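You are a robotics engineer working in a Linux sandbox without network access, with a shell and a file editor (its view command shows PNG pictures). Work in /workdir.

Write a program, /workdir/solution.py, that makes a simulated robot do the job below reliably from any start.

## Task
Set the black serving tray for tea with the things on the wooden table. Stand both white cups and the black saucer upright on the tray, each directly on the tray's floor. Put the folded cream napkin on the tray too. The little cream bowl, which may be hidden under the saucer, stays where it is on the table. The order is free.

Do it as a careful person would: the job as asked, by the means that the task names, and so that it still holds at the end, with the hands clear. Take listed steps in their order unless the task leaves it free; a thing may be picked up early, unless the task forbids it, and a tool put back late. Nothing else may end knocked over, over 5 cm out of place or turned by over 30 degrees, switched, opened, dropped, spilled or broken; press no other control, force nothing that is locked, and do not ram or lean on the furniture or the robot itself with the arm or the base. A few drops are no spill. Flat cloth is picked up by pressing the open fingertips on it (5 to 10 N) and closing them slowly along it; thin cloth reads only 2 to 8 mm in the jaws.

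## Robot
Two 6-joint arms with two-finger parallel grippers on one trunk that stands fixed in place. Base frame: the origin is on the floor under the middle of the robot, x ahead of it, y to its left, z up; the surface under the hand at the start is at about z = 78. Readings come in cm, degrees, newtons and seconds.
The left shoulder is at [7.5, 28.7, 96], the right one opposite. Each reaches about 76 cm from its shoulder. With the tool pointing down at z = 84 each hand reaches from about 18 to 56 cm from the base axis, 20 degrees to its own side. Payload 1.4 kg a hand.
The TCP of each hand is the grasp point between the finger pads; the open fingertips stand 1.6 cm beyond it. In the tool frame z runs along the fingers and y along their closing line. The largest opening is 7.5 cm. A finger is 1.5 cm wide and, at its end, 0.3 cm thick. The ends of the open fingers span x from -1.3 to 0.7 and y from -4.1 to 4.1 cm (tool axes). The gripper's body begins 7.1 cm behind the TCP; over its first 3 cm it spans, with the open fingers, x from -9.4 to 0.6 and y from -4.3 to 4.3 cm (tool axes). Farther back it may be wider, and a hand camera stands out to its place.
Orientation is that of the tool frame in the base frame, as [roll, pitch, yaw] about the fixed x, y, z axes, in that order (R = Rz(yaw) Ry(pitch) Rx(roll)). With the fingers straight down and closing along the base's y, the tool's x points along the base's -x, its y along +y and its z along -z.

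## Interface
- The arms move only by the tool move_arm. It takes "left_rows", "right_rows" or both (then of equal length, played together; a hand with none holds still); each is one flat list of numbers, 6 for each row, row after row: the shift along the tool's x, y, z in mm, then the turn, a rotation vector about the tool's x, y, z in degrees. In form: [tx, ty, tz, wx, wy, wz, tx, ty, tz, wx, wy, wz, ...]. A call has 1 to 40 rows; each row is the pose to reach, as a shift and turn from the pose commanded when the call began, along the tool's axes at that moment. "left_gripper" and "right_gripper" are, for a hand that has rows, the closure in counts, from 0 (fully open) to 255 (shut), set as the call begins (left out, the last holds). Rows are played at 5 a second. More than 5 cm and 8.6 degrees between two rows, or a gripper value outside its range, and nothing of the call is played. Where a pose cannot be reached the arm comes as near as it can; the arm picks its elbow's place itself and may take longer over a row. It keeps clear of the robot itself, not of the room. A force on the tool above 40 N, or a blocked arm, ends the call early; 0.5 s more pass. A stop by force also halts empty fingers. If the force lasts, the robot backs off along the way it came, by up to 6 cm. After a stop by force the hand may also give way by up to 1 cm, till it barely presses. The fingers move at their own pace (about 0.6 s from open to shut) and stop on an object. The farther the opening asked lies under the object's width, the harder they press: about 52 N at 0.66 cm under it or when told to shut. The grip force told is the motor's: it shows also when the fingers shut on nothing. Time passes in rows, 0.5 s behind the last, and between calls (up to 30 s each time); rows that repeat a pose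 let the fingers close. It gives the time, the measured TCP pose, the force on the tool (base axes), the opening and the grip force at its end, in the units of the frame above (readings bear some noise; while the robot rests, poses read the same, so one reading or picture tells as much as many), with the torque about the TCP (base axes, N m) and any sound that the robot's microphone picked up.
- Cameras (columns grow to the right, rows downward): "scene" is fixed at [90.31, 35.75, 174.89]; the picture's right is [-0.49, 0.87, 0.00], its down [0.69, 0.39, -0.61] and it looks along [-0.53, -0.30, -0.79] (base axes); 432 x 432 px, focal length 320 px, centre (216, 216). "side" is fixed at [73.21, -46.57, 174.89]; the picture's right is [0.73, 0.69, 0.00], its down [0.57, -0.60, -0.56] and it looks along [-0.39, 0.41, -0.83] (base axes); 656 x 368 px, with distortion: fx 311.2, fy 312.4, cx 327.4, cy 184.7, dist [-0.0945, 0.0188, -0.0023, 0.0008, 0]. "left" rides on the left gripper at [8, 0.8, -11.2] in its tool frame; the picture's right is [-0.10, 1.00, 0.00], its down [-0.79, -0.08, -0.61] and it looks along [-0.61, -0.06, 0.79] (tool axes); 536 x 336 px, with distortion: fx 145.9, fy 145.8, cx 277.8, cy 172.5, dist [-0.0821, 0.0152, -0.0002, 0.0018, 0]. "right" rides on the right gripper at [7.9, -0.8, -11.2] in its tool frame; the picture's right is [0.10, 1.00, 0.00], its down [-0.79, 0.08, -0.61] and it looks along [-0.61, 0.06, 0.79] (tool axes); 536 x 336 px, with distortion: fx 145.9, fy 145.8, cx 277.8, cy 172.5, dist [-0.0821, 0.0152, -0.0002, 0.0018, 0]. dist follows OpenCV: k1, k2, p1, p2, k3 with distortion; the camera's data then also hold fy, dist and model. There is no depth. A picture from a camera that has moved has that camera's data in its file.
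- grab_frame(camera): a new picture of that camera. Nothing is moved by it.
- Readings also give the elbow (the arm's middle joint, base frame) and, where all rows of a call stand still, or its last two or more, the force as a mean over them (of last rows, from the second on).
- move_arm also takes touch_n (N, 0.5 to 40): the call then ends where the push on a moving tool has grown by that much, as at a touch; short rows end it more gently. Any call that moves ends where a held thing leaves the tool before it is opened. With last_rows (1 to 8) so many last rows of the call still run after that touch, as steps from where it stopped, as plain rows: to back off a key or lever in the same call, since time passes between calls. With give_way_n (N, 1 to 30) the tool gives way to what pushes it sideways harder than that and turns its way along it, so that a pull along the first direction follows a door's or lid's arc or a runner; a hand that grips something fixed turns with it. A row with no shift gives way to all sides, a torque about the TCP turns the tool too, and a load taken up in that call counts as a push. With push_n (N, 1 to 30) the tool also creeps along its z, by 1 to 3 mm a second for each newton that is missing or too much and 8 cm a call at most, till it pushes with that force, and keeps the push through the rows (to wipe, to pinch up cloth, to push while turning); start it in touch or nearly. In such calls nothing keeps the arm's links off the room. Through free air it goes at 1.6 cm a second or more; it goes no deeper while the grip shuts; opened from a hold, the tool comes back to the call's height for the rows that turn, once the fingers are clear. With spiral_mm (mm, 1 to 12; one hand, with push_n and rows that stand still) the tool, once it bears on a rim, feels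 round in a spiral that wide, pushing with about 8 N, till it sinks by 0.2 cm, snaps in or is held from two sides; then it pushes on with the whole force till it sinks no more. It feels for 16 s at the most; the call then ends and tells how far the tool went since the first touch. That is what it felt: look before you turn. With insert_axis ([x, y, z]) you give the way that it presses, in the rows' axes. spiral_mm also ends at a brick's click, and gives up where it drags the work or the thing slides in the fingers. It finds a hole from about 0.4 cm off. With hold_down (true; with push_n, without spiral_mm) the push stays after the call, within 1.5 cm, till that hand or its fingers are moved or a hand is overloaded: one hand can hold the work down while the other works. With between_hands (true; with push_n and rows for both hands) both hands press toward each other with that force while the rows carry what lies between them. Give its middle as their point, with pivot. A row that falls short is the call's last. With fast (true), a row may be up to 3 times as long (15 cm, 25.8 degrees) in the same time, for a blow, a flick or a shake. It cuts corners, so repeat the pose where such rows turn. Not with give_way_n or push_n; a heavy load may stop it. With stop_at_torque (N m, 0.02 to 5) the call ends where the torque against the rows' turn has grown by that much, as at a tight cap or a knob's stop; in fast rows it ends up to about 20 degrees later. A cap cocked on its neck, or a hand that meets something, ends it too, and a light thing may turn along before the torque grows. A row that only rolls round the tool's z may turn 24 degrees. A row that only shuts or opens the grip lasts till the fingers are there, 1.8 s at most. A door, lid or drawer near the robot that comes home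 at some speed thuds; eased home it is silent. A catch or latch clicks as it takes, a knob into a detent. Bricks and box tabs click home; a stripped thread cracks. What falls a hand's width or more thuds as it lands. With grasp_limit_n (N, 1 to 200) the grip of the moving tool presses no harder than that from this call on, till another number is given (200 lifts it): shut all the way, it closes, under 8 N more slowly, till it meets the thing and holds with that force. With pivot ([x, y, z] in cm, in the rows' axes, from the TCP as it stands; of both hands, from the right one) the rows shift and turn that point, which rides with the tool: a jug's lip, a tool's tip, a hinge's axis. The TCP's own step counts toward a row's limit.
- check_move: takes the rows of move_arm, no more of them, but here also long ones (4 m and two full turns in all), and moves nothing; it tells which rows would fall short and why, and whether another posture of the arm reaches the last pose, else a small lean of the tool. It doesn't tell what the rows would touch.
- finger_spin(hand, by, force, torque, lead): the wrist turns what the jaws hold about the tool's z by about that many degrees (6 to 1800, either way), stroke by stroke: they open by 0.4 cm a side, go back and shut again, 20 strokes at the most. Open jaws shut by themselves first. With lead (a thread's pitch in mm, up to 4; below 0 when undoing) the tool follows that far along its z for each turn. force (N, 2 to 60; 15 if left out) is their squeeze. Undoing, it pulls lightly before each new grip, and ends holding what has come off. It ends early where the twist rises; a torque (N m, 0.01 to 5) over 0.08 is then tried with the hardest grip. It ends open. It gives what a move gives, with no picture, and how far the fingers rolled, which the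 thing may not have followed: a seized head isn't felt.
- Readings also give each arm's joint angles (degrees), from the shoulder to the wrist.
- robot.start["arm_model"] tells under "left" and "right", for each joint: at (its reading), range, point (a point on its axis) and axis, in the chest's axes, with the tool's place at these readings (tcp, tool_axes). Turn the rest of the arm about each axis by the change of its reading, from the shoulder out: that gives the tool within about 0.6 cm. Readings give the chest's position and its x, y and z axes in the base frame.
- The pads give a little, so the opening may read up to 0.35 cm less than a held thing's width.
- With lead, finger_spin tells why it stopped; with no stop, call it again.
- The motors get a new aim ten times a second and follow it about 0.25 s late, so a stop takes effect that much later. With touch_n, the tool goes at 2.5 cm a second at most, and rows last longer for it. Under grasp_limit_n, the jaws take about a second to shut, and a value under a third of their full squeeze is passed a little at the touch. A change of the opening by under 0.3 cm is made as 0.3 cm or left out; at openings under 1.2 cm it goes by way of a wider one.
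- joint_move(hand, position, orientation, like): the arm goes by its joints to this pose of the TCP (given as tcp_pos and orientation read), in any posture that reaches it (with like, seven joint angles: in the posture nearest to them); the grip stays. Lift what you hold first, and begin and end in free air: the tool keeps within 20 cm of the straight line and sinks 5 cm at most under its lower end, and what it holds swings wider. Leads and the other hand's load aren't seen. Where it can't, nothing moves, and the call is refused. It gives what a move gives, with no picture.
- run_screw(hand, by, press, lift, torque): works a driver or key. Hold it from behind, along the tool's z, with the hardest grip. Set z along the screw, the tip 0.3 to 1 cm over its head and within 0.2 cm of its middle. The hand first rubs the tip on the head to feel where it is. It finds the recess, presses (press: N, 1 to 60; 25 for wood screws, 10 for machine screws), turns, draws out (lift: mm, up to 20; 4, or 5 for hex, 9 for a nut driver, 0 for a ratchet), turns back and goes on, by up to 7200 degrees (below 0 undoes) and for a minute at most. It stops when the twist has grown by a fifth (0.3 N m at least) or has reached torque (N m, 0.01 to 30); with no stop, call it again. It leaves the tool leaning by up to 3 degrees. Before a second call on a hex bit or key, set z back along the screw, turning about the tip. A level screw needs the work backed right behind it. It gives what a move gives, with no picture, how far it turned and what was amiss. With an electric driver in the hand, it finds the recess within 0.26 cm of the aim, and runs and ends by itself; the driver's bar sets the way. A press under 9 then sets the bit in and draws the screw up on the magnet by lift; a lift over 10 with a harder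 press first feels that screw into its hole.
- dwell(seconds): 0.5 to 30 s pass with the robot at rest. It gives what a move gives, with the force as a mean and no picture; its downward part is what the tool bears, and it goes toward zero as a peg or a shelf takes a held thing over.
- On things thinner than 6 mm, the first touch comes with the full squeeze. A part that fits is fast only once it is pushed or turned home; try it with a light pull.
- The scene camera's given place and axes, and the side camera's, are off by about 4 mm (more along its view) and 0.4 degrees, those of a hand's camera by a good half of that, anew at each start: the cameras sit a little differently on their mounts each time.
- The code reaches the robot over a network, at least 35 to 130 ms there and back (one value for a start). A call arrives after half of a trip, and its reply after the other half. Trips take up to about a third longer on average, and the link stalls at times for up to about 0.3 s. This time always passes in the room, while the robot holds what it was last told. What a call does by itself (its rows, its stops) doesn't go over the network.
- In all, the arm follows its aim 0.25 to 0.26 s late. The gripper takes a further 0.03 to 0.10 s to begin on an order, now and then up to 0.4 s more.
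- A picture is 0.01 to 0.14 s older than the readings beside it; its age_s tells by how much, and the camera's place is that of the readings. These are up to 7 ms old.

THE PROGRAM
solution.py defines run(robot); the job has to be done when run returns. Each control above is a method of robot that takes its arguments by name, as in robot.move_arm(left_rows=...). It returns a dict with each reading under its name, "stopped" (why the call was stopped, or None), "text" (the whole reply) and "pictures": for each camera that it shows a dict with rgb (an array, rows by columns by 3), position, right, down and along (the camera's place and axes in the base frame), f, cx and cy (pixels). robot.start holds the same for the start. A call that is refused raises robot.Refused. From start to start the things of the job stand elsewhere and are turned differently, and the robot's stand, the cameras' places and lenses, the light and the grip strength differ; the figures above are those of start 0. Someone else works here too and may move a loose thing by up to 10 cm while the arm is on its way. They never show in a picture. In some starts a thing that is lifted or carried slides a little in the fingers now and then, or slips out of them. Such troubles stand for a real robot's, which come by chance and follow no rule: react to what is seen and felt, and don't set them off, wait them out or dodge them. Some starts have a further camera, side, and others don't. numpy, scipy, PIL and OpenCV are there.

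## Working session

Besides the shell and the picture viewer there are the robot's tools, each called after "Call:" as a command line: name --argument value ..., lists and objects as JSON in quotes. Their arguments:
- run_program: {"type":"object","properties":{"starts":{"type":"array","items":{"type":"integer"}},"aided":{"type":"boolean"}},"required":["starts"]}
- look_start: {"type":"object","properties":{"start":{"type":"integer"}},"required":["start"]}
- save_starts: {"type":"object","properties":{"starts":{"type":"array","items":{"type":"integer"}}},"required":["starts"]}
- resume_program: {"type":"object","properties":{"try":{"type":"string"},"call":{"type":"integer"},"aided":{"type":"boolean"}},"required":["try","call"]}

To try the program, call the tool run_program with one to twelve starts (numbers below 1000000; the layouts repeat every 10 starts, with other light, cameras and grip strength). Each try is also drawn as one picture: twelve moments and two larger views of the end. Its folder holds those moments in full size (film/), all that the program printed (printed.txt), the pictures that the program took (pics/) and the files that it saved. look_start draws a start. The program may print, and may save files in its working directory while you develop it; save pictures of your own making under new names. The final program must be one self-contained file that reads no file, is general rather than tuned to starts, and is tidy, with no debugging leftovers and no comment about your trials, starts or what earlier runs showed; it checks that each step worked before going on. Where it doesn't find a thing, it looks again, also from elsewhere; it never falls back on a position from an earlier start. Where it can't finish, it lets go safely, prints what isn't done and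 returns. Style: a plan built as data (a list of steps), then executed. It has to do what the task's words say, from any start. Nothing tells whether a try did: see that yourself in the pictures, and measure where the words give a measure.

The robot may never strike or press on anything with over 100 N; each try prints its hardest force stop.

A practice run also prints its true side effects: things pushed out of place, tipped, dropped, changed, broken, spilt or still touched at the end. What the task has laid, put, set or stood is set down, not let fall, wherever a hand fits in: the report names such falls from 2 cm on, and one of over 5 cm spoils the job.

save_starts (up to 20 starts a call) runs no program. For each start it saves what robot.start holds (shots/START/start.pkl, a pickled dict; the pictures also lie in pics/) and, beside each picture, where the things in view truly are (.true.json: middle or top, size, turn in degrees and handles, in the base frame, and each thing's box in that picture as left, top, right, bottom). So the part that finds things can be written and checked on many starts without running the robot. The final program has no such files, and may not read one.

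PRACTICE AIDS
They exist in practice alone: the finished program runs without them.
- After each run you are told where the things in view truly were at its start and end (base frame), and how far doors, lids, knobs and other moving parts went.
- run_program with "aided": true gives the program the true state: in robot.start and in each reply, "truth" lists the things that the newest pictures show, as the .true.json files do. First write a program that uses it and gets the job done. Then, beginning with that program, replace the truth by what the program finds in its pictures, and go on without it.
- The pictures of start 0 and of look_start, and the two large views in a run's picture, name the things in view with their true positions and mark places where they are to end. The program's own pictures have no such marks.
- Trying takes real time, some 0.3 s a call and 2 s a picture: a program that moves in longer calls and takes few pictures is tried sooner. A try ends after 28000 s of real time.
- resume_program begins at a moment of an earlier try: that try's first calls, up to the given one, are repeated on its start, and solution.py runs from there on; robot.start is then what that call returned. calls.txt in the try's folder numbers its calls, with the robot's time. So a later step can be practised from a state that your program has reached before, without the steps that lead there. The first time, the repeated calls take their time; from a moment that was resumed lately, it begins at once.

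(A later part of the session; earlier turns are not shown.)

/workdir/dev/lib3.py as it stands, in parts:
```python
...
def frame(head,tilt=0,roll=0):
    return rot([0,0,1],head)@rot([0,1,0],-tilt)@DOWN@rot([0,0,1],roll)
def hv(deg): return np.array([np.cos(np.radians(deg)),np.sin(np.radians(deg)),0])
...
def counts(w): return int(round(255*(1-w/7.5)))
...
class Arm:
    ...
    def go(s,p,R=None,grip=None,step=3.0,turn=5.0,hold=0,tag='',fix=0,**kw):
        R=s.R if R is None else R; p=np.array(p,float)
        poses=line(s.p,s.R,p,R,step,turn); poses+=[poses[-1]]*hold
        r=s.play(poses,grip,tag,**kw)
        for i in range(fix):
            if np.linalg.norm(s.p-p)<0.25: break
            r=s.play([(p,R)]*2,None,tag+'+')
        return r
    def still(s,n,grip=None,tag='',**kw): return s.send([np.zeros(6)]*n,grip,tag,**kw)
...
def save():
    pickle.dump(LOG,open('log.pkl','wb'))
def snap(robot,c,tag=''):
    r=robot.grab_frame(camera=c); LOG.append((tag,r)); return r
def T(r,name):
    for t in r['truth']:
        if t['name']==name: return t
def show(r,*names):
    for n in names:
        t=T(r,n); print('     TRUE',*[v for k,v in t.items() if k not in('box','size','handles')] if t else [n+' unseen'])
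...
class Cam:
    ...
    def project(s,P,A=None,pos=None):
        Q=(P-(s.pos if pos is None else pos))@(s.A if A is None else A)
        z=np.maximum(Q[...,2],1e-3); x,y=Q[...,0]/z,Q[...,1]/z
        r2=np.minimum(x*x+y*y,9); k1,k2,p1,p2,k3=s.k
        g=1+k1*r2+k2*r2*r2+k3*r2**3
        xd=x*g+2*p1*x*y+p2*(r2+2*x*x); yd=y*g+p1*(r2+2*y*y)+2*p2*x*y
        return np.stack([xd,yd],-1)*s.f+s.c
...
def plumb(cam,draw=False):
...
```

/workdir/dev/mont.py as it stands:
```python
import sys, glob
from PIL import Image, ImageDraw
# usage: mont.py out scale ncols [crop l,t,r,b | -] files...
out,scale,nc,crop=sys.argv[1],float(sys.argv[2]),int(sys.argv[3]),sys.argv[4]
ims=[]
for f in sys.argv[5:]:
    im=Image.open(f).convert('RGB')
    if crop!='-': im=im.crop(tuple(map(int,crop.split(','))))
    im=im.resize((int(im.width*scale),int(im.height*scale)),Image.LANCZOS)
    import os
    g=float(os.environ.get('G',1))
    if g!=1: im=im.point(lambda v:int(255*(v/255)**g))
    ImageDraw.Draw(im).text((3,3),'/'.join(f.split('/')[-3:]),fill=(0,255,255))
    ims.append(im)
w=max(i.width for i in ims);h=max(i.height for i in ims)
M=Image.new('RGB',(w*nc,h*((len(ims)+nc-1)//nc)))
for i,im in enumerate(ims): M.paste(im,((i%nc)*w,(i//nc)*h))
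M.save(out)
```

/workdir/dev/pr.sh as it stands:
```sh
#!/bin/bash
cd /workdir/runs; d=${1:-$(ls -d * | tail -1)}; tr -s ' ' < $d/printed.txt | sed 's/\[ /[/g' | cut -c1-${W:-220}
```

View /workdir/pics/m1.png

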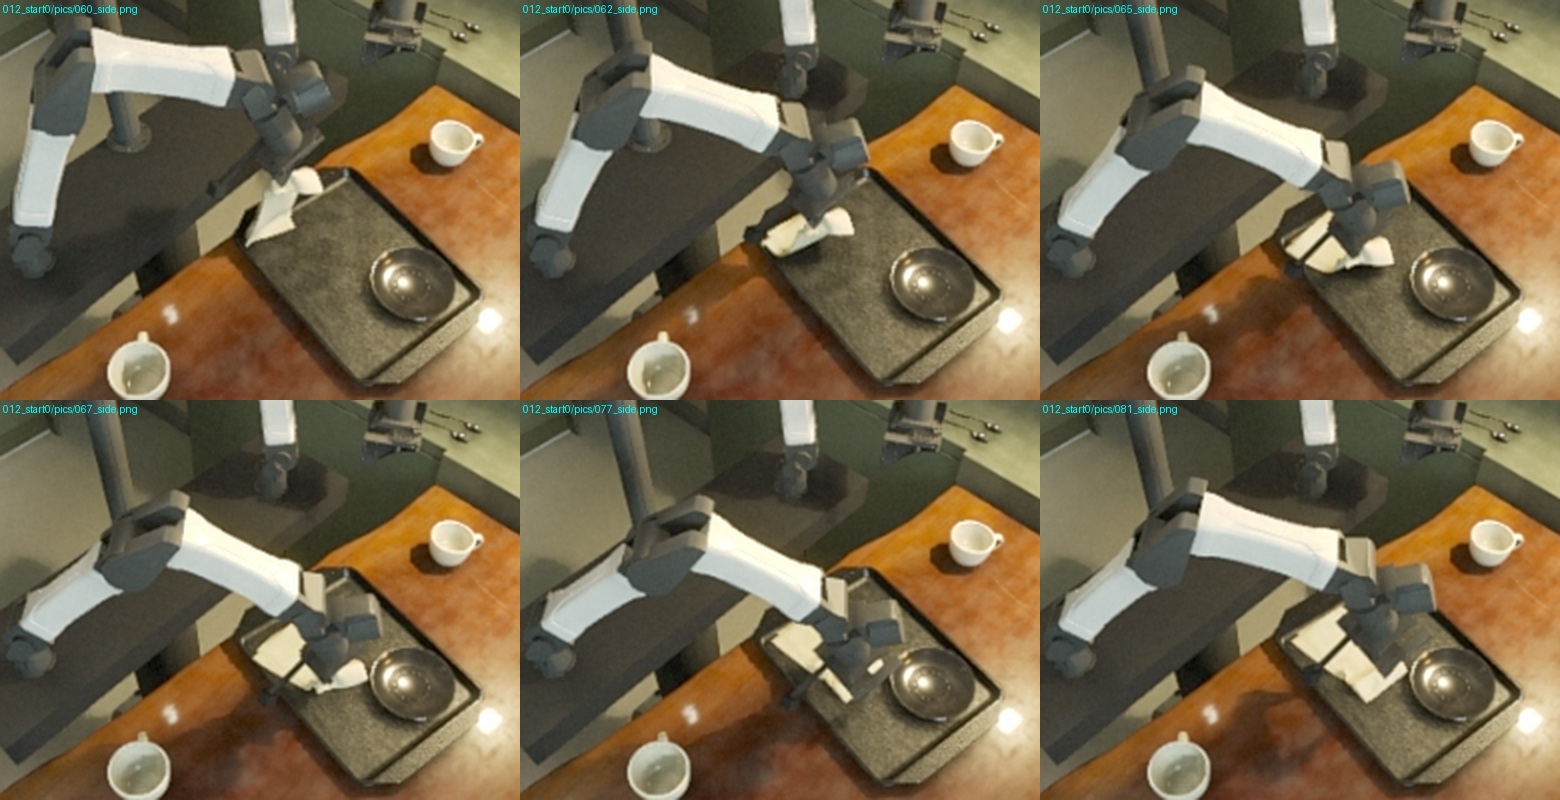

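View /workdir/runs/012_start0/film.png

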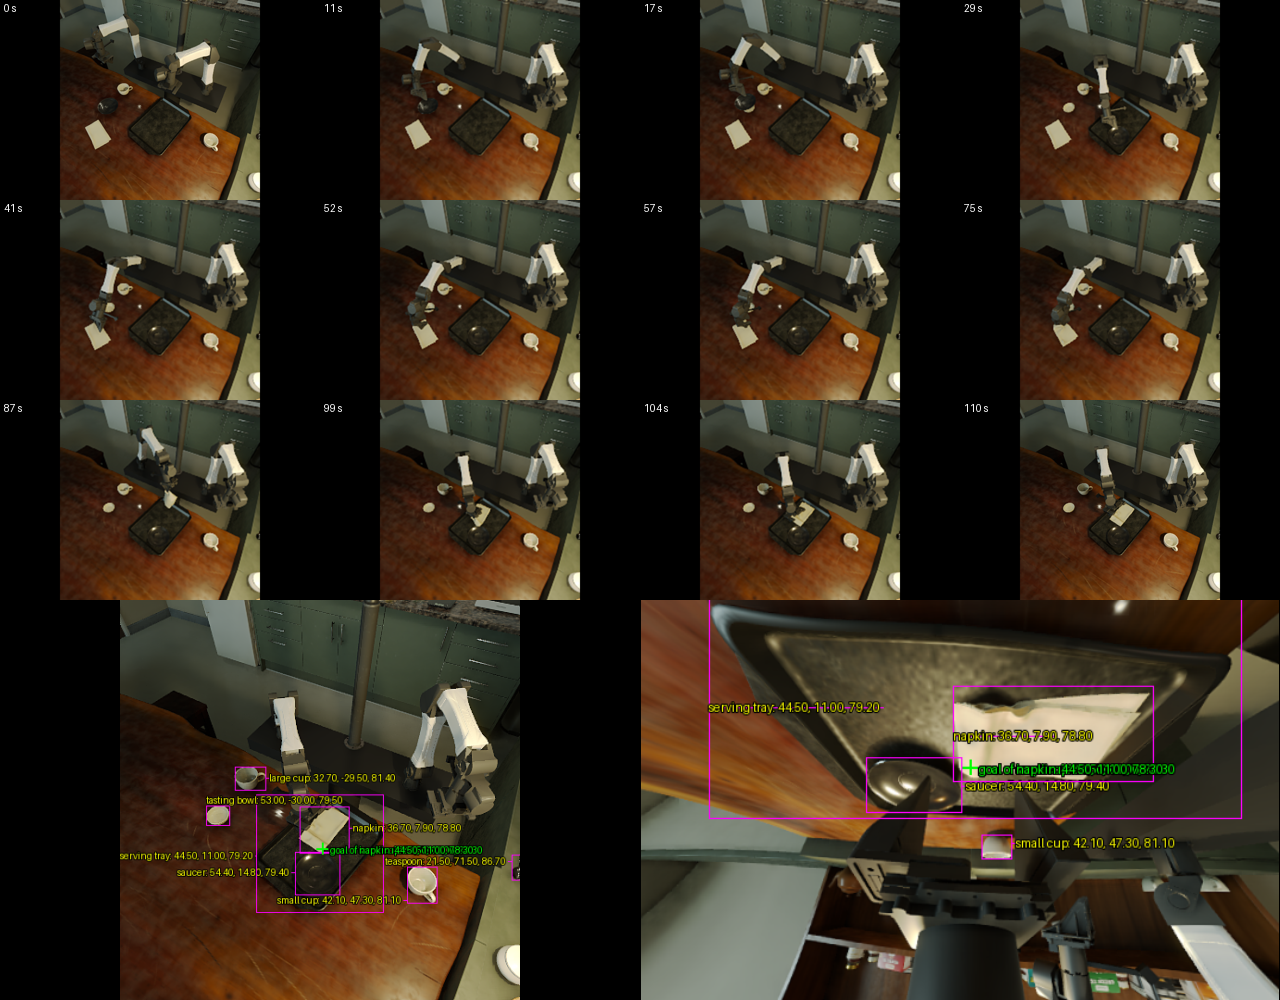

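```bash
cd /workdir/dev; cat > tv.py <<'EOF'
import pickle, json, glob, sys
exec(open('lib3.py').read())
def load(s):
    st=pickle.load(open(f'../shots/{s}/start.pkl','rb'))
    tr={t['name']:t for f in glob.glob(f'../shots/{s}/pics/*.true.json') for t in json.load(open(f))['things']}
    return st,tr
def top(cam,z,res=0.5):
    xs=np.arange(95,15,-res); ys=np.arange(65,-65,-res)
    P=np.stack([*np.meshgrid(xs,ys,indexing='ij'),np.full((len(xs),len(ys)),z)],-1)
    uv=cam.project(P).astype(np.float32)
    return cv2.remap(cam.rgb,uv[...,0],uv[...,1],cv2.INTER_LINEAR)
if __name__=='__main__':
    for c in ('scene','side'):
        ims=[]
        for s in range(20):
            st,tr=load(s); cam=Cam(st['pictures'][c])
            if c=='scene' and s<10:
                print(s,'tray',tr['tray']['top'][:2],tr['tray']['yaw'],'sau',tr['saucer']['centre'][:2],'L',tr['large cup']['centre'][:2],tr['large cup']['yaw'],'S',tr['small cup']['centre'][:2],tr['small cup']['yaw'],'cam',cam.pos,Cam(st['pictures']['side']).pos)
            ims.append(top(cam,78.5,0.4))
        M=np.vstack([np.hstack(ims[i*5:i*5+5]) for i in range(4)])
        cv2.imwrite(f'../pics/top_{c}.png',(255*(M[...,::-1]/255)**0.8).astype(np.uint8))
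EOF
python3 tv.py
```

```text
0 tray [44.5, 11.0] -11.0 sau [53.0, -30.0] L [32.7, -29.5] 135.0 S [42.1, 47.3] 54.0 cam [ 90.31  35.75 174.89] [ 73.21 -46.57 174.89]
1 tray [37.9, -3.9] -88.0 sau [48.0, -40.0] L [28.0, -46.1] 123.0 S [44.5, 30.2] 136.0 cam [ 48.96 -62.41 172.59] [109.42   8.96 154.64]
2 tray [47.1, -0.5] 14.0 sau [48.0, -40.0] L [32.7, -42.9] 74.0 S [48.3, 26.9] 13.0 cam [103.89  14.89 156.59] [ 85.03 -60.23 156.58]
3 tray [50.5, -3.7] 1.0 sau [53.0, -40.0] L [28.3, -32.3] 7.0 S [43.0, 26.1] -143.0 cam [105.91   1.25 158.88] [ 70.9  -63.75 163.21]
4 tray [40.4, 6.2] 175.0 sau [53.0, -35.0] L [32.7, -26.4] -37.0 S [58.3, 33.3] -147.0 cam [ 99.92   5.82 166.56] [ 72.83 -56.17 166.56]
5 tray [52.8, -5.1] -174.0 sau [53.0, -40.0] L [33.0, -31.4] -108.0 S [52.3, 26.6] 104.0 cam [ 84.67 -46.09 168.45] [ 77.85  34.31 168.45]
6 tray [56.3, 3.6] 176.0 sau [53.0, -35.0] L [32.9, -28.6] 158.0 S [38.8, 31.5] -83.0 cam [105.4  -35.02 164.71] [107.41  55.65 193.58]
7 tray [41.9, -5.4] -95.0 sau [53.0, -40.0] L [34.2, -36.4] -27.0 S [43.8, 27.2] -82.0 cam [ 77.18  38.23 171.4 ] [123.38 -72.07 174.2 ]
8 tray [58.2, -3.8] -9.0 sau [53.0, -40.0] L [36.5, -38.0] 60.0 S [43.3, 36.6] -170.0 cam [113.08   8.32 166.81] [ 81.79 -62.62 166.81]
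9 tray [44.6, 0.8] -82.0 sau [53.0, -35.0] L [27.2, -41.5] 138.0 S [39.5, 41.7] 90.0 cam [ 70.8   64.29 163.71] [111.96  -6.75 163.71]
```

View /workdir/pics/top_scene.png

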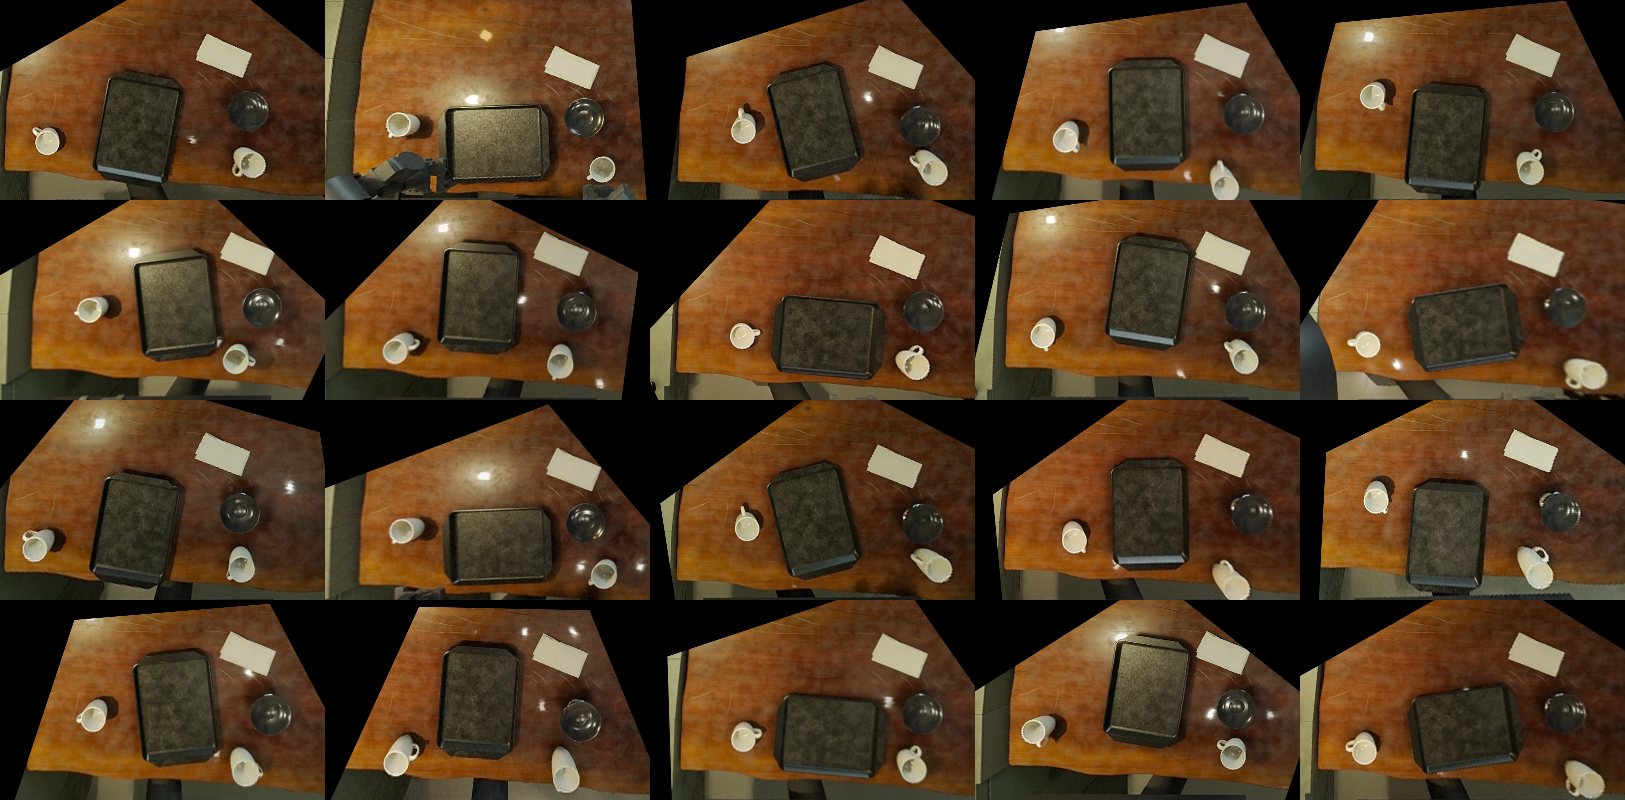

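View /workdir/pics/top_side.png

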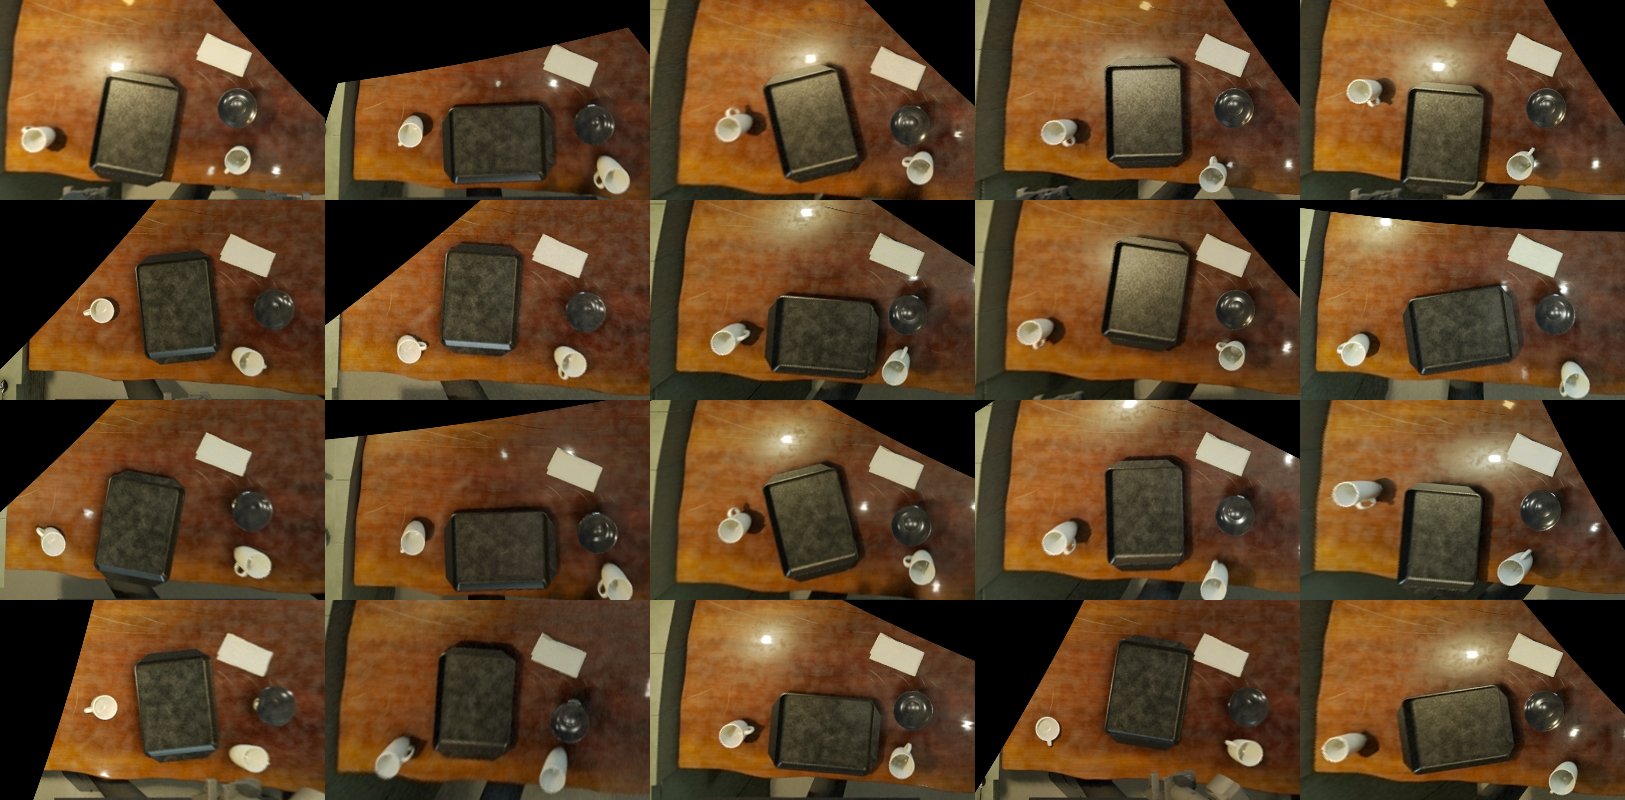

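```bash
cd /workdir/dev; cat > e11.py <<'EOF'
def cup(robot,A,name,rr,H,head,side,tilt,c2,h2,views):
    t=T(robot.start,name); c=np.array(t['centre']); c[2]=78
    for hd,tl,rl,dist,dz in views:
        R=frame(hd,tl,rl); A.go(c+[0,0,dz+8]-dist*hv(hd),R,tag='view0'); A.go(c+[0,0,dz]-dist*hv(hd),R,tag='view',hold=2); snap(robot,A.h); A.go(A.p+8*Z,R,tag='up')
    R=frame(head,tilt,0)
    def tcp(c,h,R): return c+(rr-0.4)*hv(h+90*side)+(H-1.3)*Z-R@np.array([-0.3,0,0])
    g=tcp(c,head,R)
    A.go(g-7*R[:,2]+3*Z,R,grip=counts(4),tag='hover',hold=2); snap(robot,A.h)
    A.go(g-5*R[:,2],R,tag='pre',hold=2); snap(robot,A.h)
    r=A.go(g,R,step=1,tag='in',fix=1); show(r,name); snap(robot,A.h)
    r=A.still(8,grip=255,tag='close',grasp_limit_n=30); show(r,name); snap(robot,A.h)
    r=A.go(g+5*Z,R,step=1,tag='lift'); show(r,name); snap(robot,A.h)
    R2=frame(h2,tilt,0); g2=tcp(c2,h2,R2)
    r=A.go(g2+5*Z,R2,step=2,tag='carry',fix=1);show(r,name); snap(robot,A.h); snap(robot,'scene')
    r=A.go(g2+1.2*Z,R2,step=1,tag='low',fix=1);show(r,name)
    r=A.still(10,push_n=3,insert_axis=list(map(float,A.R.T@-Z)),tag='push');show(r,name)
    r=A.still(6,grip=counts(2.5),tag='open',grasp_limit_n=200); show(r,name)
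    r=A.go(A.p-6*R2[:,2],R2,step=0.7,tag='back'); show(r,name); snap(robot,A.h)
    A.go(A.p+8*Z,R2,tag='up')
def run(robot):
    L,A=Arm(robot,'left'),Arm(robot,'right')
    L.go([20,42,97],frame(30),tag='park')
    cup(robot,A,'large cup',4.75,6.9,30,-1,10,np.array([50,3,78.3]),35,[(40,50,90,10,7)])
    A.go([20,-45,97],frame(-30),tag='park')
    cup(robot,L,'small cup',4.5,6.3,10,-1,35,np.array([52,16,78.3]),-20,[(25,65,-90,10,6)])
    save()
EOF
cat lib3.py e11.py > ../solution.py
```

```text
(no output)
```

Call:
run_program --starts '[0]' --aided true

```text
start 0: the program ran to its end; ended at 79 s after 53 calls; force stops 0; side effects: none; picture: runs/013_start0/film.png
truly, at the start (base frame, cm): saucer middle [53.0, -30.0, 82.1], turned -90.0 degrees; tray top [44.5, 11.0, 78.3], turned -11.0 degrees; small cup middle [42.1, 47.3, 81.1], turned 54.0 degrees; large cup middle [32.7, -29.5, 81.4], turned 135.0 degrees; napkin middle [72.9, -23.9, 78.2], its own corners [[71.5, -12.8, 78.1], [72.8, -13.4, 78.4], [71.4, -13.3, 78.2], [73.6, -12.9, 78.2]], 27% lying open; serving tray middle [44.5, 11.0, 79.2], turned -11.0 degrees; tasting bowl middle [53.0, -30.0, 79.5], turned -90.0 degrees
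truly, at the end (base frame, cm): saucer middle [53.0, -30.0, 82.1], turned -90.0 degrees; tray top [44.5, 11.0, 78.3], turned -11.0 degrees; small cup middle [53.3, 15.9, 81.4], turned 3.0 degrees; large cup middle [45.4, 0.9, 81.7], turned 122.0 degrees; napkin middle [72.9, -23.9, 78.2], its own corners [[71.5, -12.8, 78.1], [72.8, -13.4, 78.4], [71.4, -13.3, 78.2], [73.6, -12.9, 78.2]], 27% lying open; serving tray middle [44.5, 11.0, 79.2], turned -11.0 degrees; tasting bowl middle [53.0, -30.0, 79.5], turned -90.0 degrees
6 cm and 0.0 degrees)"]
     TRUE large cup [45.4, 0.9, 81.7] 122.0 0 [78.3, 85.2]
27 up t 38.8 p [45.92 -4.52 95.17] e [-3.26 -1.86 -2.23] [ 0.2 -0.1  0.3] F [-1.2, 0.3, -0.5] w 2.55 0.1
28 park t 42.8 p [ 19.71 -45.05  97.69] e [-0.29 -0.05  0.69] [-1.1  2.4 -0.5] F [-0.1, 2.3, -0.9] w 2.55 0.0
29 view0 t 47.6 p [33.23 42.84 91.67] e [ 0.19 -0.23 -0.33] [-0.6  0.6 -0. ] F [-1.6, 2.0, 3.7] w 7.49 0.1
30 view t 48.4 p [33.22 42.91 89.99] e [ 0.18 -0.16  5.99] [-0.5  0.5 -0. ] F [-0.2, 0.2, 3.5] w 7.49 0.0
      ['left hand out of reach, approached as far as the arm can: row 1 (row 1: joint 3 at its end (1 is at the shoulder); short by 0.8 cm and 0.0 degrees)']
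32 up t 49.7 p [32.98 42.88 98.4 ] e [-0.24 -0.03  0.41] [ 0.7 -1.   0.2] F [1.7, -1.5, -3.1] w 7.49 0.1
33 hover t 54.9 p [38.79 42.34 91.31] e [ 0.17 -0.18 -0.25] [-0.7  0.4 -0.3] F [-3.1, -0.4, 0.3] w 3.99 0.1
35 pre t 56.4 p [39.53 42.69 86.75] e [-0.22 -0.03 -0.17] [ 0.1  0.6 -0.1] F [0.3, 0.9, 1.2] w 3.99 0.0
37 in t 58.1 p [42.58 43.4  83.04] e [0.01 0.18 0.21] [-0.1 -0.2  0.1] F [-5.5, -1.9, 2.0] w 3.99 0.0
38 in+ t 59.1 p [42.93 43.26 82.95] e [0.36 0.04 0.12] [ 0.3 -0.5  0.1] F [-2.1, -0.2, 2.0] w 3.99 0.1
     TRUE small cup [42.1, 47.3, 81.1] 54.0 0 [78.0, 84.3]
40 close t 63.0 p [43.17 43.62 83.23]  F [-2.0, -0.1, 2.4] w 0.73 31.1
     TRUE small cup [43.6, 47.9, 81.2] 33.0 4 [77.6, 84.8]
42 lift t 64.7 p [41.58 42.44 86.76] e [-0.99 -0.78 -1.07] [-2.   2.4 -0.4] F [0.0, -1.8, -4.3] w 0.7 30.1
     TRUE small cup [42.0, 46.3, 84.3] 32.0 10 [80.0, 88.6]
44 carry t 68.5 p [50.19 12.81 87.94] e [-0.18  0.58 -0.19] [ 0.8  0.2 -0.1] F [-4.4, 2.5, -2.7] w 0.7 29.5
45 carry+ t 69.5 p [50.35 12.32 87.99] e [-0.02  0.09 -0.14] [ 0.5  0.1 -0.3] F [-4.4, 3.0, -1.9] w 0.7 30.5
     TRUE small cup [53.0, 16.4, 85.6] 2.0 6 [81.7, 89.5]
48 low t 71.1 p [50.31 12.2  84.3 ] e [-0.06 -0.03 -0.03] [0.1 0.3 0.1] F [0.3, 0.9, -0.4] w 0.7 29.4
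     TRUE small cup [52.9, 16.3, 82.0] 3.0 7 [78.0, 85.9]
49 push t 73.7 p [50.77 12.02 83.82]  F [-0.5, 0.4, 2.6] w 0.7 29.0
     TRUE small cup [53.4, 16.2, 81.6] 3.0 6 [77.7, 85.4]
50 open t 75.7 p [51.   11.94 83.77]  F [-1.6, 1.5, 1.0] w 2.52 0.1
     TRUE small cup [53.3, 15.9, 81.4] 3.0 0 [78.3, 84.6]
51 back t 78.1 p [47.74 13.16 88.44] e [-0.03  0.04 -0.24] [0.  0.1 0.1] F [5.2, -1.9, -0.8] w 2.52 0.0
     TRUE small cup [53.3, 15.9, 81.4] 3.0 0 [78.3, 84.6]
53 up t 79.4 p [47.81 13.08 96.75] e [ 0.07 -0.08  0.31] [-0.2 -0.8  0.1] F [0.3, 1.2, -3.1] w 2.52 0.0
```

```bash
cd /workdir; W=200 dev/pr.sh 013_start0 | head -34; ls runs/013_start0/pics/*.png | xargs -n1 basename | tr '\n' ' '; G=0.8 python3 dev/mont.py pics/m1.png 1 3 - $(ls runs/013_start0/pics/*_right.png | tail -n +2 | head -9)
```

```text
1 park t 3.0 p [19.75 42.25 96.96] e [-0.25 0.25 -0.04] [-0. 0.2 -0. ] F [-2.8, -4.4, -3.0] w 7.49 0.0
2 view0 t 6.4 p [25.16 -35.92 93.11] e [0.12 0.01 0.11] [-0.4 -0.1 -0. ] F [1.1, -0.7, 2.5] w 7.49 0.0
3 view t 7.4 p [24.95 -35.75 90.44] e [-0.09 0.18 5.44] [0.4 0.3 -0.1] F [0.4, 0.2, 1.7] w 7.49 0.2
 ["right hand out of reach, approached as far as the arm can: row 2 (row 2: the arm would meet the robot's body; short by 2.7 cm and 0.0 degrees)"]
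5 up t 8.7 p [24.91 -35.74 98.36] e [-0.04 0.01 -0.08] [-0.4 -0.2 0.1] F [-0.9, 0.6, -3.8] w 7.49 0.1
6 hover t 13.3 p [33.65 -33.9 93.32] e [0.08 0.12 -0.12] [0.4 -0. -0. ] F [-3.0, 0.3, -1.4] w 3.99 0.0
8 pre t 14.8 p [33.6 -33.85 88.63] e [-0.27 -0. 0.16] [-0.1 0.3 0.2] F [0.3, -1.2, 2.4] w 3.99 0.1
10 in t 16.6 p [34.88 -33.68 83.27] e [0.26 -0.27 -0.28] [-0.5 -0.3 -0.1] F [-0.1, -0.5, 0.9] w 3.99 0.4
11 in+ t 17.6 p [34.16 -33.31 83.63] e [-0.46 0.1 0.08] [0.2 0.7 -0. ] F [2.9, -0.5, -0.2] w 3.99 0.2
 TRUE large cup [29.0, -29.2, 82.2] 128.0 22 [76.4, 88.1]
13 close t 21.1 p [33.9 -32.26 84.43] F [-0.6, 0.7, 7.0] w 0.66 33.8
 TRUE large cup [30.0, -27.8, 82.1] 115.0 34 [76.5, 87.6]
15 lift t 22.8 p [35.17 -34.08 87.63] e [0.55 -0.67 -0.92] [-2.7 -0.4 0.8] F [1.6, 0.4, -4.7] w 0.63 30.5
 TRUE large cup [31.0, -30.7, 84.2] 122.0 37 [77.5, 90.8]
17 carry t 27.3 p [49.39 -2.9 87.14] e [-2.86 -2.17 -1.71] [-0.3 -0.6 0.1] F [-3.3, -2.9, -1.4] w 0.63 29.8
18 carry+ t 28.3 p [48.5 -3.23 86.24] e [-3.75 -2.5 -2.61] [-1.6 2.1 -0.2] F [1.9, 0.5, -5.7] w 0.63 29.2
 TRUE large cup [44.6, 1.1, 83.4] 126.0 37 [77.0, 89.8]
21 low t 29.9 p [49.81 -2.3 86.52] e [-2.44 -1.57 1.47] [0.6 -1.2 -0.2] F [-2.4, -1.4, 0.3] w 0.63 29.8
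 ["right hand out of reach, approached as far as the arm can: row 4 (row 4: the arm can't take that pose from this posture; short by 0.5 cm and 0.0 degrees)"]
22 low+ t 30.9 p [48.95 -2.8 83.57] e [-3.3 -2.07 -1.48] [-1.4 2.3 0. ] F [6.1, 4.5, -0.6] w 0.63 30.6
 TRUE large cup [45.9, 2.1, 82.2] 125.0 34 [76.0, 88.4]
23 push t 33.5 p [51.31 -1.44 85.41] F [3.4, 0.8, 4.0] w 0.63 31.2
 TRUE large cup [46.8, 2.5, 82.2] 124.0 30 [76.2, 88.1]
24 open t 35.5 p [50.03 -2.21 84.29] F [-9.0, -5.7, -0.7] w 2.55 0.4
 TRUE large cup [45.5, 0.9, 81.7] 130.0 0 [78.3, 85.2]
25 back t 37.5 p [49.18 -2.66 89.4 ] e [0. 0.15 -0.8 ] [1.2 -1.5 0. ] F [-3.8, -2.6, 1.0] w 2.55 0.1
 ["right hand out of reach, approached as far as the arm can: row 7 (row 7: the arm can't take that pose from this posture; short by 0.6 cm and 0.0 degrees)"]
 TRUE large cup [45.4, 0.9, 81.7] 122.0 0 [78.3, 85.2]
27 up t 38.8 p [45.92 -4.52 95.17] e [-3.26 -1.86 -2.23] [0.2 -0.1 0.3] F [-1.2, 0.3, -0.5] w 2.55 0.1
28 park t 42.8 p [19.71 -45.05 97.69] e [-0.29 -0.05 0.69] [-1.1 2.4 -0.5] F [-0.1, 2.3, -0.9] w 2.55 0.0
29 view0 t 47.6 p [33.23 42.84 91.67] e [0.19 -0.23 -0.33] [-0.6 0.6 -0. ] F [-1.6, 2.0, 3.7] w 7.49 0.1
30 view t 48.4 p [33.22 42.91 89.99] e [0.18 -0.16 5.99] [-0.5 0.5 -0. ] F [-0.2, 0.2, 3.5] w 7.49 0.0
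 ['left hand out of reach, approached as far as the arm can: row 1 (row 1: joint 3 at its end (1 is at the shoulder); short by 0.8 cm and 0.0 degrees)']
32 up t 49.7 p [32.98 42.88 98.4 ] e [-0.24 -0.03 0.41] [0.7 -1. 0.2] F [1.7, -1.5, -3.1] w 7.49 0.1
000_left.png 000_right.png 000_scene.png 000_side.png 005_right.png 009_right.png 011_right.png 014_right.png 017_right.png 019_right.png 023_right.png 024_scene.png 031_right.png 038_left.png 042_left.png 044_left.png 047_left.png 050_left.png 052_left.png 056_left.png 057_scene.png 063_left.png 
```

View /workdir/pics/m1.png

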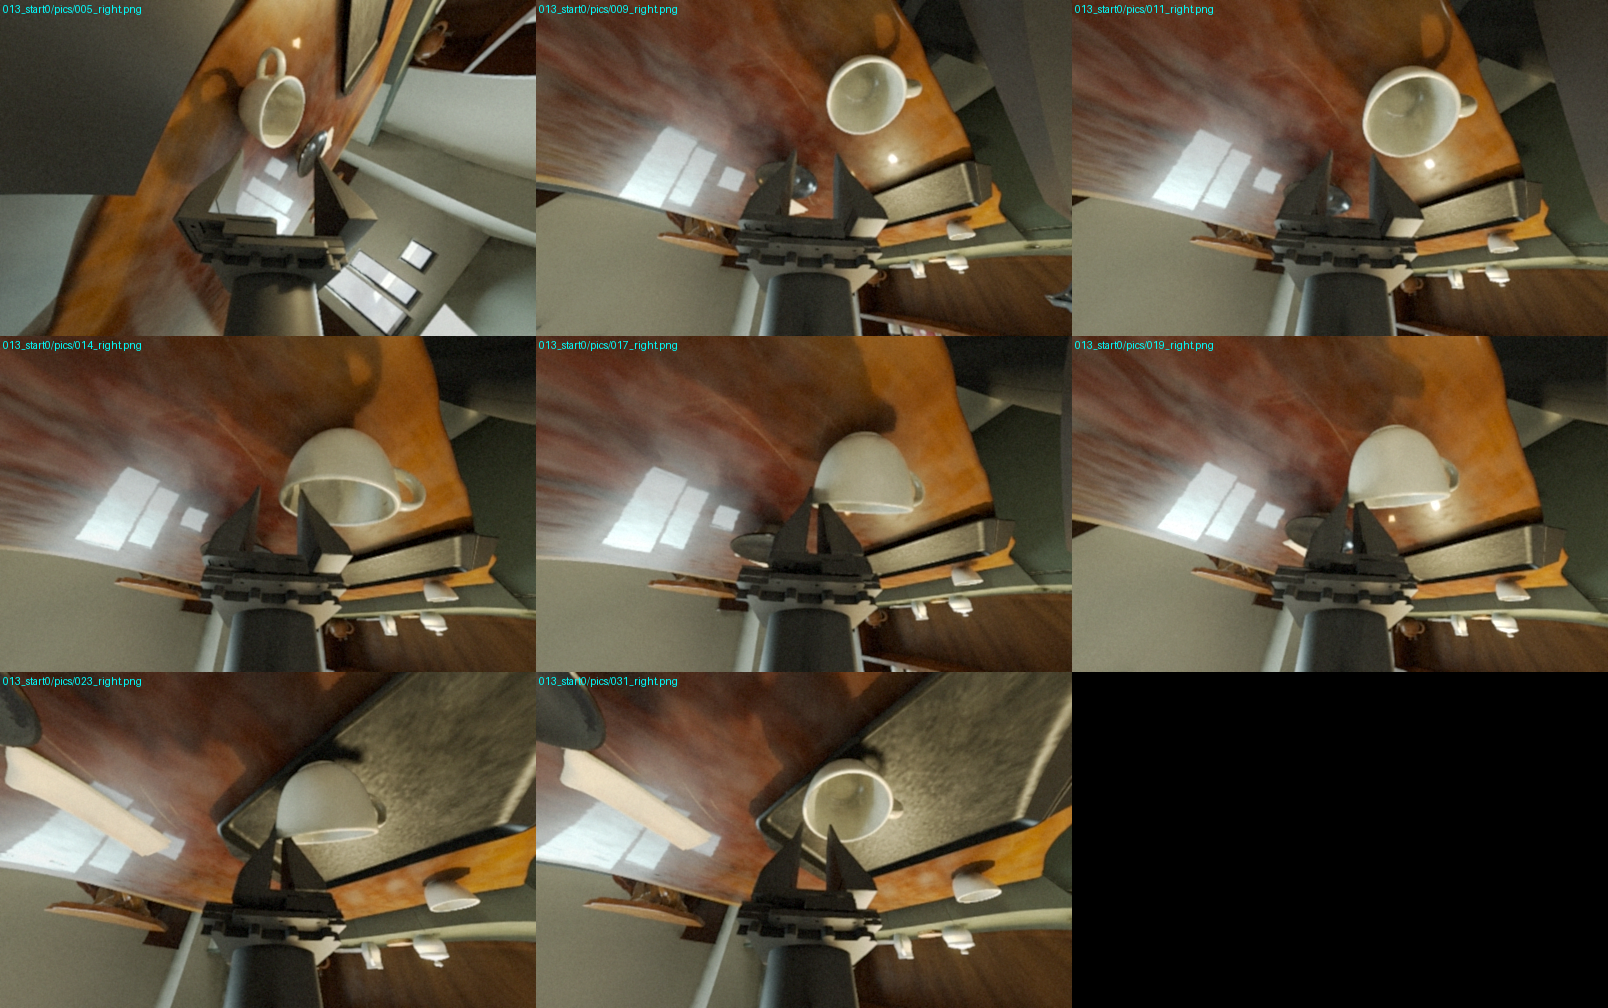

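```bash
cd /workdir/dev; cat > q2.py <<'EOF'
exec(open('lib3.py').read())
L=pickle.load(open('../runs/013_start0/log.pkl','rb'))
ims=[]
for i,(tag,r) in enumerate(L):
    if 'pictures' in r and r['pictures']:
        for c,pic in r['pictures'].items():
            if c=='scene' or i not in (3,6,8,25,30,33,35,51): continue
            cam=Cam(pic); name='large cup' if c=='right' else 'small cup'
            t=T(r,name); rr=4.75 if c=='right' else 4.5
            print(i,c,t['centre'],t['yaw'],t['handles'],t['size'],plumb(cam)[0])
            im=cv2.resize(cam.rgb[...,::-1],None,fx=3,fy=3,interpolation=cv2.INTER_CUBIC)
            for off,col in((0,(0,0,255)),(-1.35,(0,255,0))):
                ctr=np.array(t['centre'])+off*hv(t['yaw']); ctr[2]=t['foot_top_z'][1]
                P=ctr+rr*np.array([hv(a) for a in range(0,360,10)])
                for u in cam.project(P): cv2.circle(im,tuple(((u+.5)*3).astype(int)),2,col,-1)
            u=cam.project(ctr); x0,y0=int(np.clip(u[0]*3-200,0,1200)),int(np.clip(u[1]*3-200,0,600))
            ims.append(im[y0:y0+400,x0:x0+400])
cv2.imwrite('../pics/m1.png',np.vstack([np.hstack(ims[:4]),np.hstack(ims[4:8])]))
EOF
python3 q2.py
```

```text
3 right [27.6, -29.6, 81.4] 136.0 [[23.5, -25.7, 82.3]] [12.2, 9.5, 6.9] [-2.1  -0.45]
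6 right [27.6, -29.6, 81.4] 136.0 [[23.5, -25.7, 82.3]] [12.2, 9.5, 6.9] [ 8.1  -0.15]
8 right [27.6, -29.6, 81.4] 136.0 [[23.5, -25.7, 82.3]] [12.2, 9.5, 6.9] [ 7.65 -0.15]
25 right [45.4, 0.9, 81.7] 122.0 [[42.4, 5.7, 82.6]] [12.2, 9.5, 6.9] [9.  0.6]
30 left [42.1, 47.3, 81.1] 54.0 [[45.2, 51.6, 81.9]] [11.7, 9.0, 6.3] [-1.2   3.15]
33 left [42.1, 47.3, 81.1] 54.0 [[45.2, 51.6, 81.9]] [11.7, 9.0, 6.3] [-0.15  1.5 ]
35 left [42.1, 47.3, 81.1] 54.0 [[45.2, 51.6, 81.9]] [11.7, 9.0, 6.3] [-0.3  1.5]
51 left [53.3, 15.9, 81.4] 3.0 [[58.6, 16.1, 82.2]] [11.7, 9.0, 6.3] [0.9  1.35]
```

View /workdir/pics/m1.png

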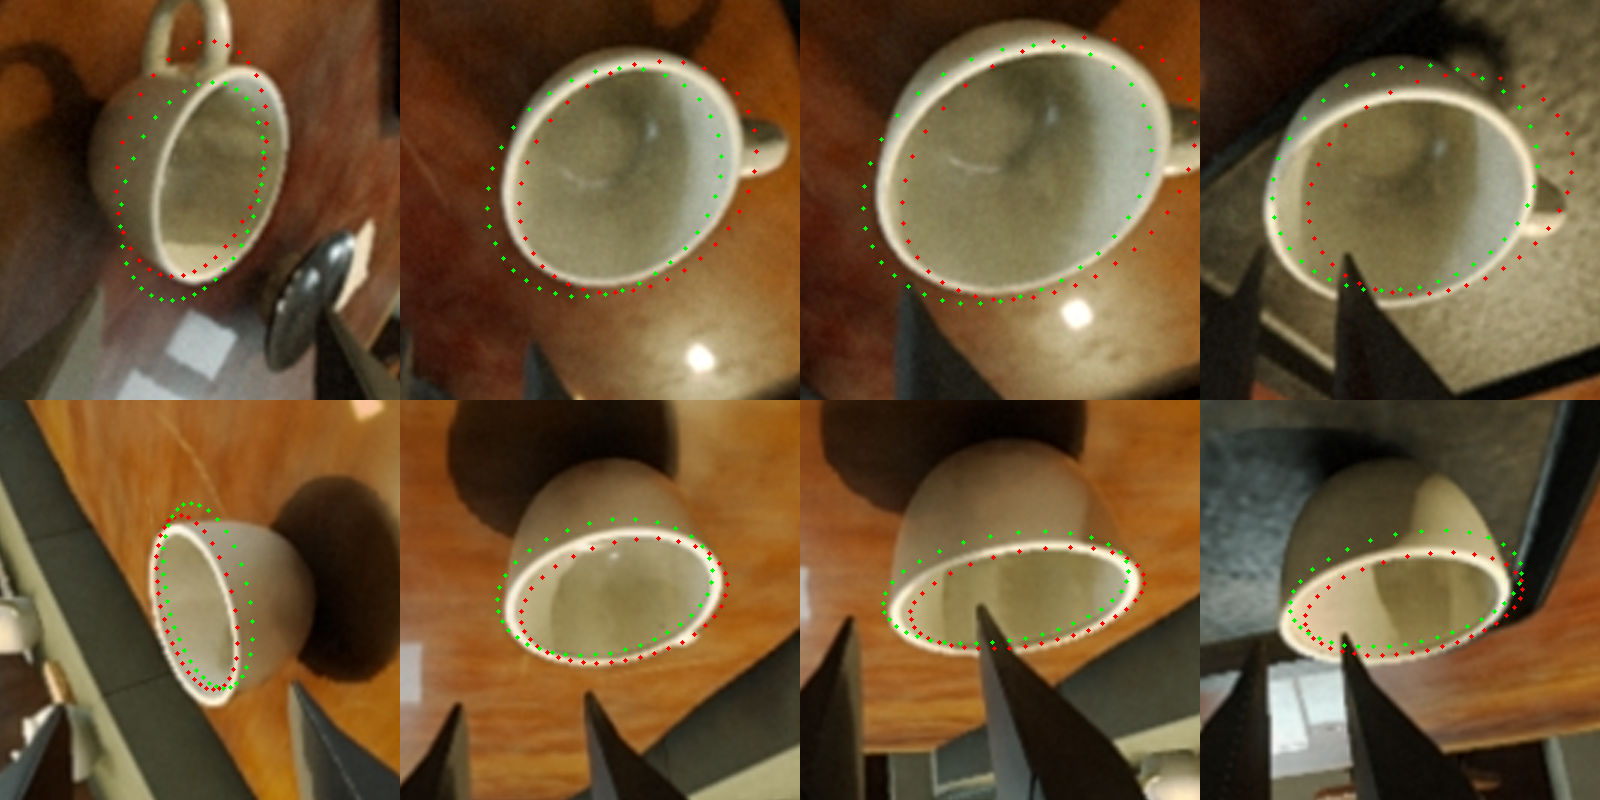

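```bash
mkdir -p /workdir/src; cd /workdir/src; cat > a_geom.py <<'EOF'
"""Sets the serving tray for tea: saucer, napkin and both cups.

Lengths are in cm, angles in degrees, forces in N; places are in the base frame.
"""
from dataclasses import dataclass, field, replace

import cv2
import numpy as np
from scipy.ndimage import map_coordinates
from scipy.spatial.transform import Rotation

UP = np.array([0.0, 0.0, 1.0])
TABLE_Z = 78.0
FLOOR_Z = TABLE_Z + 0.3              # the tray's floor


class Trouble(Exception):
    """A step did not go as planned."""


# ---------------------------------------------------------------- geometry

def heading(angle):
    """Level unit vectors at these angles from the base's x."""
    a = np.radians(angle)
    return np.stack([np.cos(a), np.sin(a), np.zeros_like(a)], -1)


def turn(axis, angle):
    """Rotation matrices about the axis "x", "y" or "z"."""
    a = np.radians(angle)
    vectors = np.multiply.outer(a, np.eye(3)["xyz".index(axis)])
    return Rotation.from_rotvec(vectors.reshape(-1, 3)).as_matrix().reshape(np.shape(a) + (3, 3))


def tool_frame(head, tilt=0.0, roll=0.0):
    """Fingers pointing down, leant by tilt toward head, then rolled about themselves."""
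    return turn("z", head) @ turn("y", -np.asarray(tilt)) @ np.diag([-1.0, 1.0, -1.0]) @ turn("z", roll)


def wrap(angle, period=360.0):
    return (angle + period / 2) % period - period / 2


def length(v):
    return np.linalg.norm(v, axis=-1)


def grid(*axes):
    """All combinations of the given values, one to a row."""
    return np.stack(np.meshgrid(*axes, indexing="ij"), -1).reshape(-1, len(axes)).astype(float)


def climb(score, start, spread, rounds=12, batch=240):
    """Maximises a batched score near start by the cross-entropy method."""
    rng = np.random.default_rng(0)
    best = mean = np.array(start, float)
    root = np.diag(np.array(spread, float))
    for _ in range(rounds):
        tries = mean + rng.standard_normal((batch, len(mean))) @ root
        tries[0] = best
        values = score(tries)
        order = np.argsort(-values)[:batch // 8]
        best, value = tries[order[0]], values[order[0]]
        steps = tries[order] - mean
        root = np.linalg.cholesky(0.7 * steps.T @ steps / len(steps) + 0.3 * root.T @ root
                                  + 1e-9 * np.eye(len(mean))).T
        mean = tries[order].mean(0)
    return best, value


def box_depth(points, half):
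    """How deep points (in a box's own axes) lie inside it; below 0 outside."""
    over = np.abs(points[..., :2]) - half
    return -length(np.maximum(over, 0)) - np.minimum(over.max(-1), 0)


def lathe(profile, count=36):
    """Points on the surface made by spinning (radius, height) pairs about z."""
    ring = heading(np.arange(count) * 360 / count)
    return np.concatenate([r * ring + z * UP for r, z in profile])


def mirrored(corners):
    """A quarter's corners, mirrored into all four quarters."""
    return np.concatenate([np.array(corners, float) * (sx, sy, 1) for sx in (1, -1) for sy in (1, -1)])


# ---------------------------------------------------------------- the things

PROFILES = {                         # outer (radius, height), from foot to rim
    "cup": [(2.2, 0.0), (2.9, 0.8), (3.65, 2.0), (4.2, 3.5), (4.5, 5.0), (4.62, 6.6)],
    "saucer": [(4.2, 0.0), (7.5, 2.1), (7.5, 2.3)],
    "bowl": [(2.5, 0.0), (3.7, 1.5), (4.25, 3.0)],
}
RADIUS = {kind: profile[-1][0] for kind, profile in PROFILES.items()}
HEIGHT = {kind: profile[-1][1] for kind, profile in PROFILES.items()}
HANDLE = np.array([[5.6, 0, 5.6], [6.4, 0, 5.5], [7.0, 0, 4.9], [7.0, 0, 4.0], [6.3, 0, 3.1]])
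TRAY_FLOOR = np.array([16.8, 13.3])  # half sizes
TRAY_OUTER = np.array([21.6, 15.15])
TRAY_HEIGHT = 2.3
NAPKIN = np.array([9.8, 5.4])
SHAPES = {kind: lathe(profile) for kind, profile in PROFILES.items()}
SHAPES["tray"] = mirrored([(21.6, 11.0, 2.1), (18.0, 14.8, 2.2), (16.8, 15.15, 2.2), (17.2, 13.7, 0)])
SHAPES["napkin"] = mirrored([(*NAPKIN, 0.3)])


@dataclass
class Thing:
    kind: str
    foot: np.ndarray                 # the middle of its underside
    yaw: float = 0.0                 # long axis of tray or napkin, handle of a cup
    half: np.ndarray = field(default_factory=NAPKIN.copy)   # the napkin's half sizes as it lies

    def to_base(self, points):
        return points @ turn("z", self.yaw).T + self.foot

    def to_own(self, points):
        return (points - self.foot) @ turn("z", self.yaw)
EOF
cat > /workdir/dev/avgtray.py <<'EOF'
import pickle, json, glob, sys
exec(open('../src/a_geom.py').read())
sys.argv=['x']; g={'__name__':'m'}; exec(open('tv.py').read(),g); load,Cam=g['load'],g['Cam']
res=0.1
xs=np.arange(-26,26,res); ys=np.arange(-20,20,res)
G=np.stack([*np.meshgrid(xs,ys),np.full((len(ys),len(xs)),2.2)],-1)
ims=[]
for s in range(20):
    st,tr=load(s)
    for c in('scene','side'):
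        cam=Cam(st['pictures'][c]); t=Thing('tray',np.r_[tr['tray']['top'][:2],78],tr['tray']['yaw'])
        uv=cam.project(t.to_base(G)).astype(np.float32)
        ims.append(cv2.remap(cam.rgb,uv[...,0],uv[...,1],cv2.INTER_CUBIC).astype(np.float32))
def red(f): return np.clip((f[...,0]-f[...,1])/(f.sum(2)+20),0.03,0.2)
ref=np.mean([red(i) for i in ims],0)
for it in range(2):
    out=[]
    for i in ims:
        W=np.eye(2,3,dtype=np.float32)
        try: _,W=cv2.findTransformECC(ref,red(i),W,cv2.MOTION_EUCLIDEAN,(3,40,1e-5),None,9)
        except Exception: pass
        out.append(cv2.warpAffine(i,W,i.shape[1::-1],flags=cv2.INTER_LINEAR|cv2.WARP_INVERSE_MAP,borderMode=cv2.BORDER_REPLICATE))
    ref=np.mean([red(i) for i in out],0)
m=np.median(out,0); m=(255*(m/255)**0.6).astype(np.uint8)
m=cv2.resize(m[...,::-1],None,fx=2,fy=2)
for p in SHAPES['tray']: cv2.circle(m,(int((p[0]+26)*20),int((p[1]+20)*20)),3,(0,255,0),-1)
cv2.rectangle(m,(int((26-16.8)*20),int((20-13.3)*20)),(int((26+16.8)*20),int((20+13.3)*20)),(255,255,0),1)
cv2.imwrite('../pics/m1.png',m)
EOF
cd /workdir/dev; python3 avgtray.py
```

```text
(no output)
```

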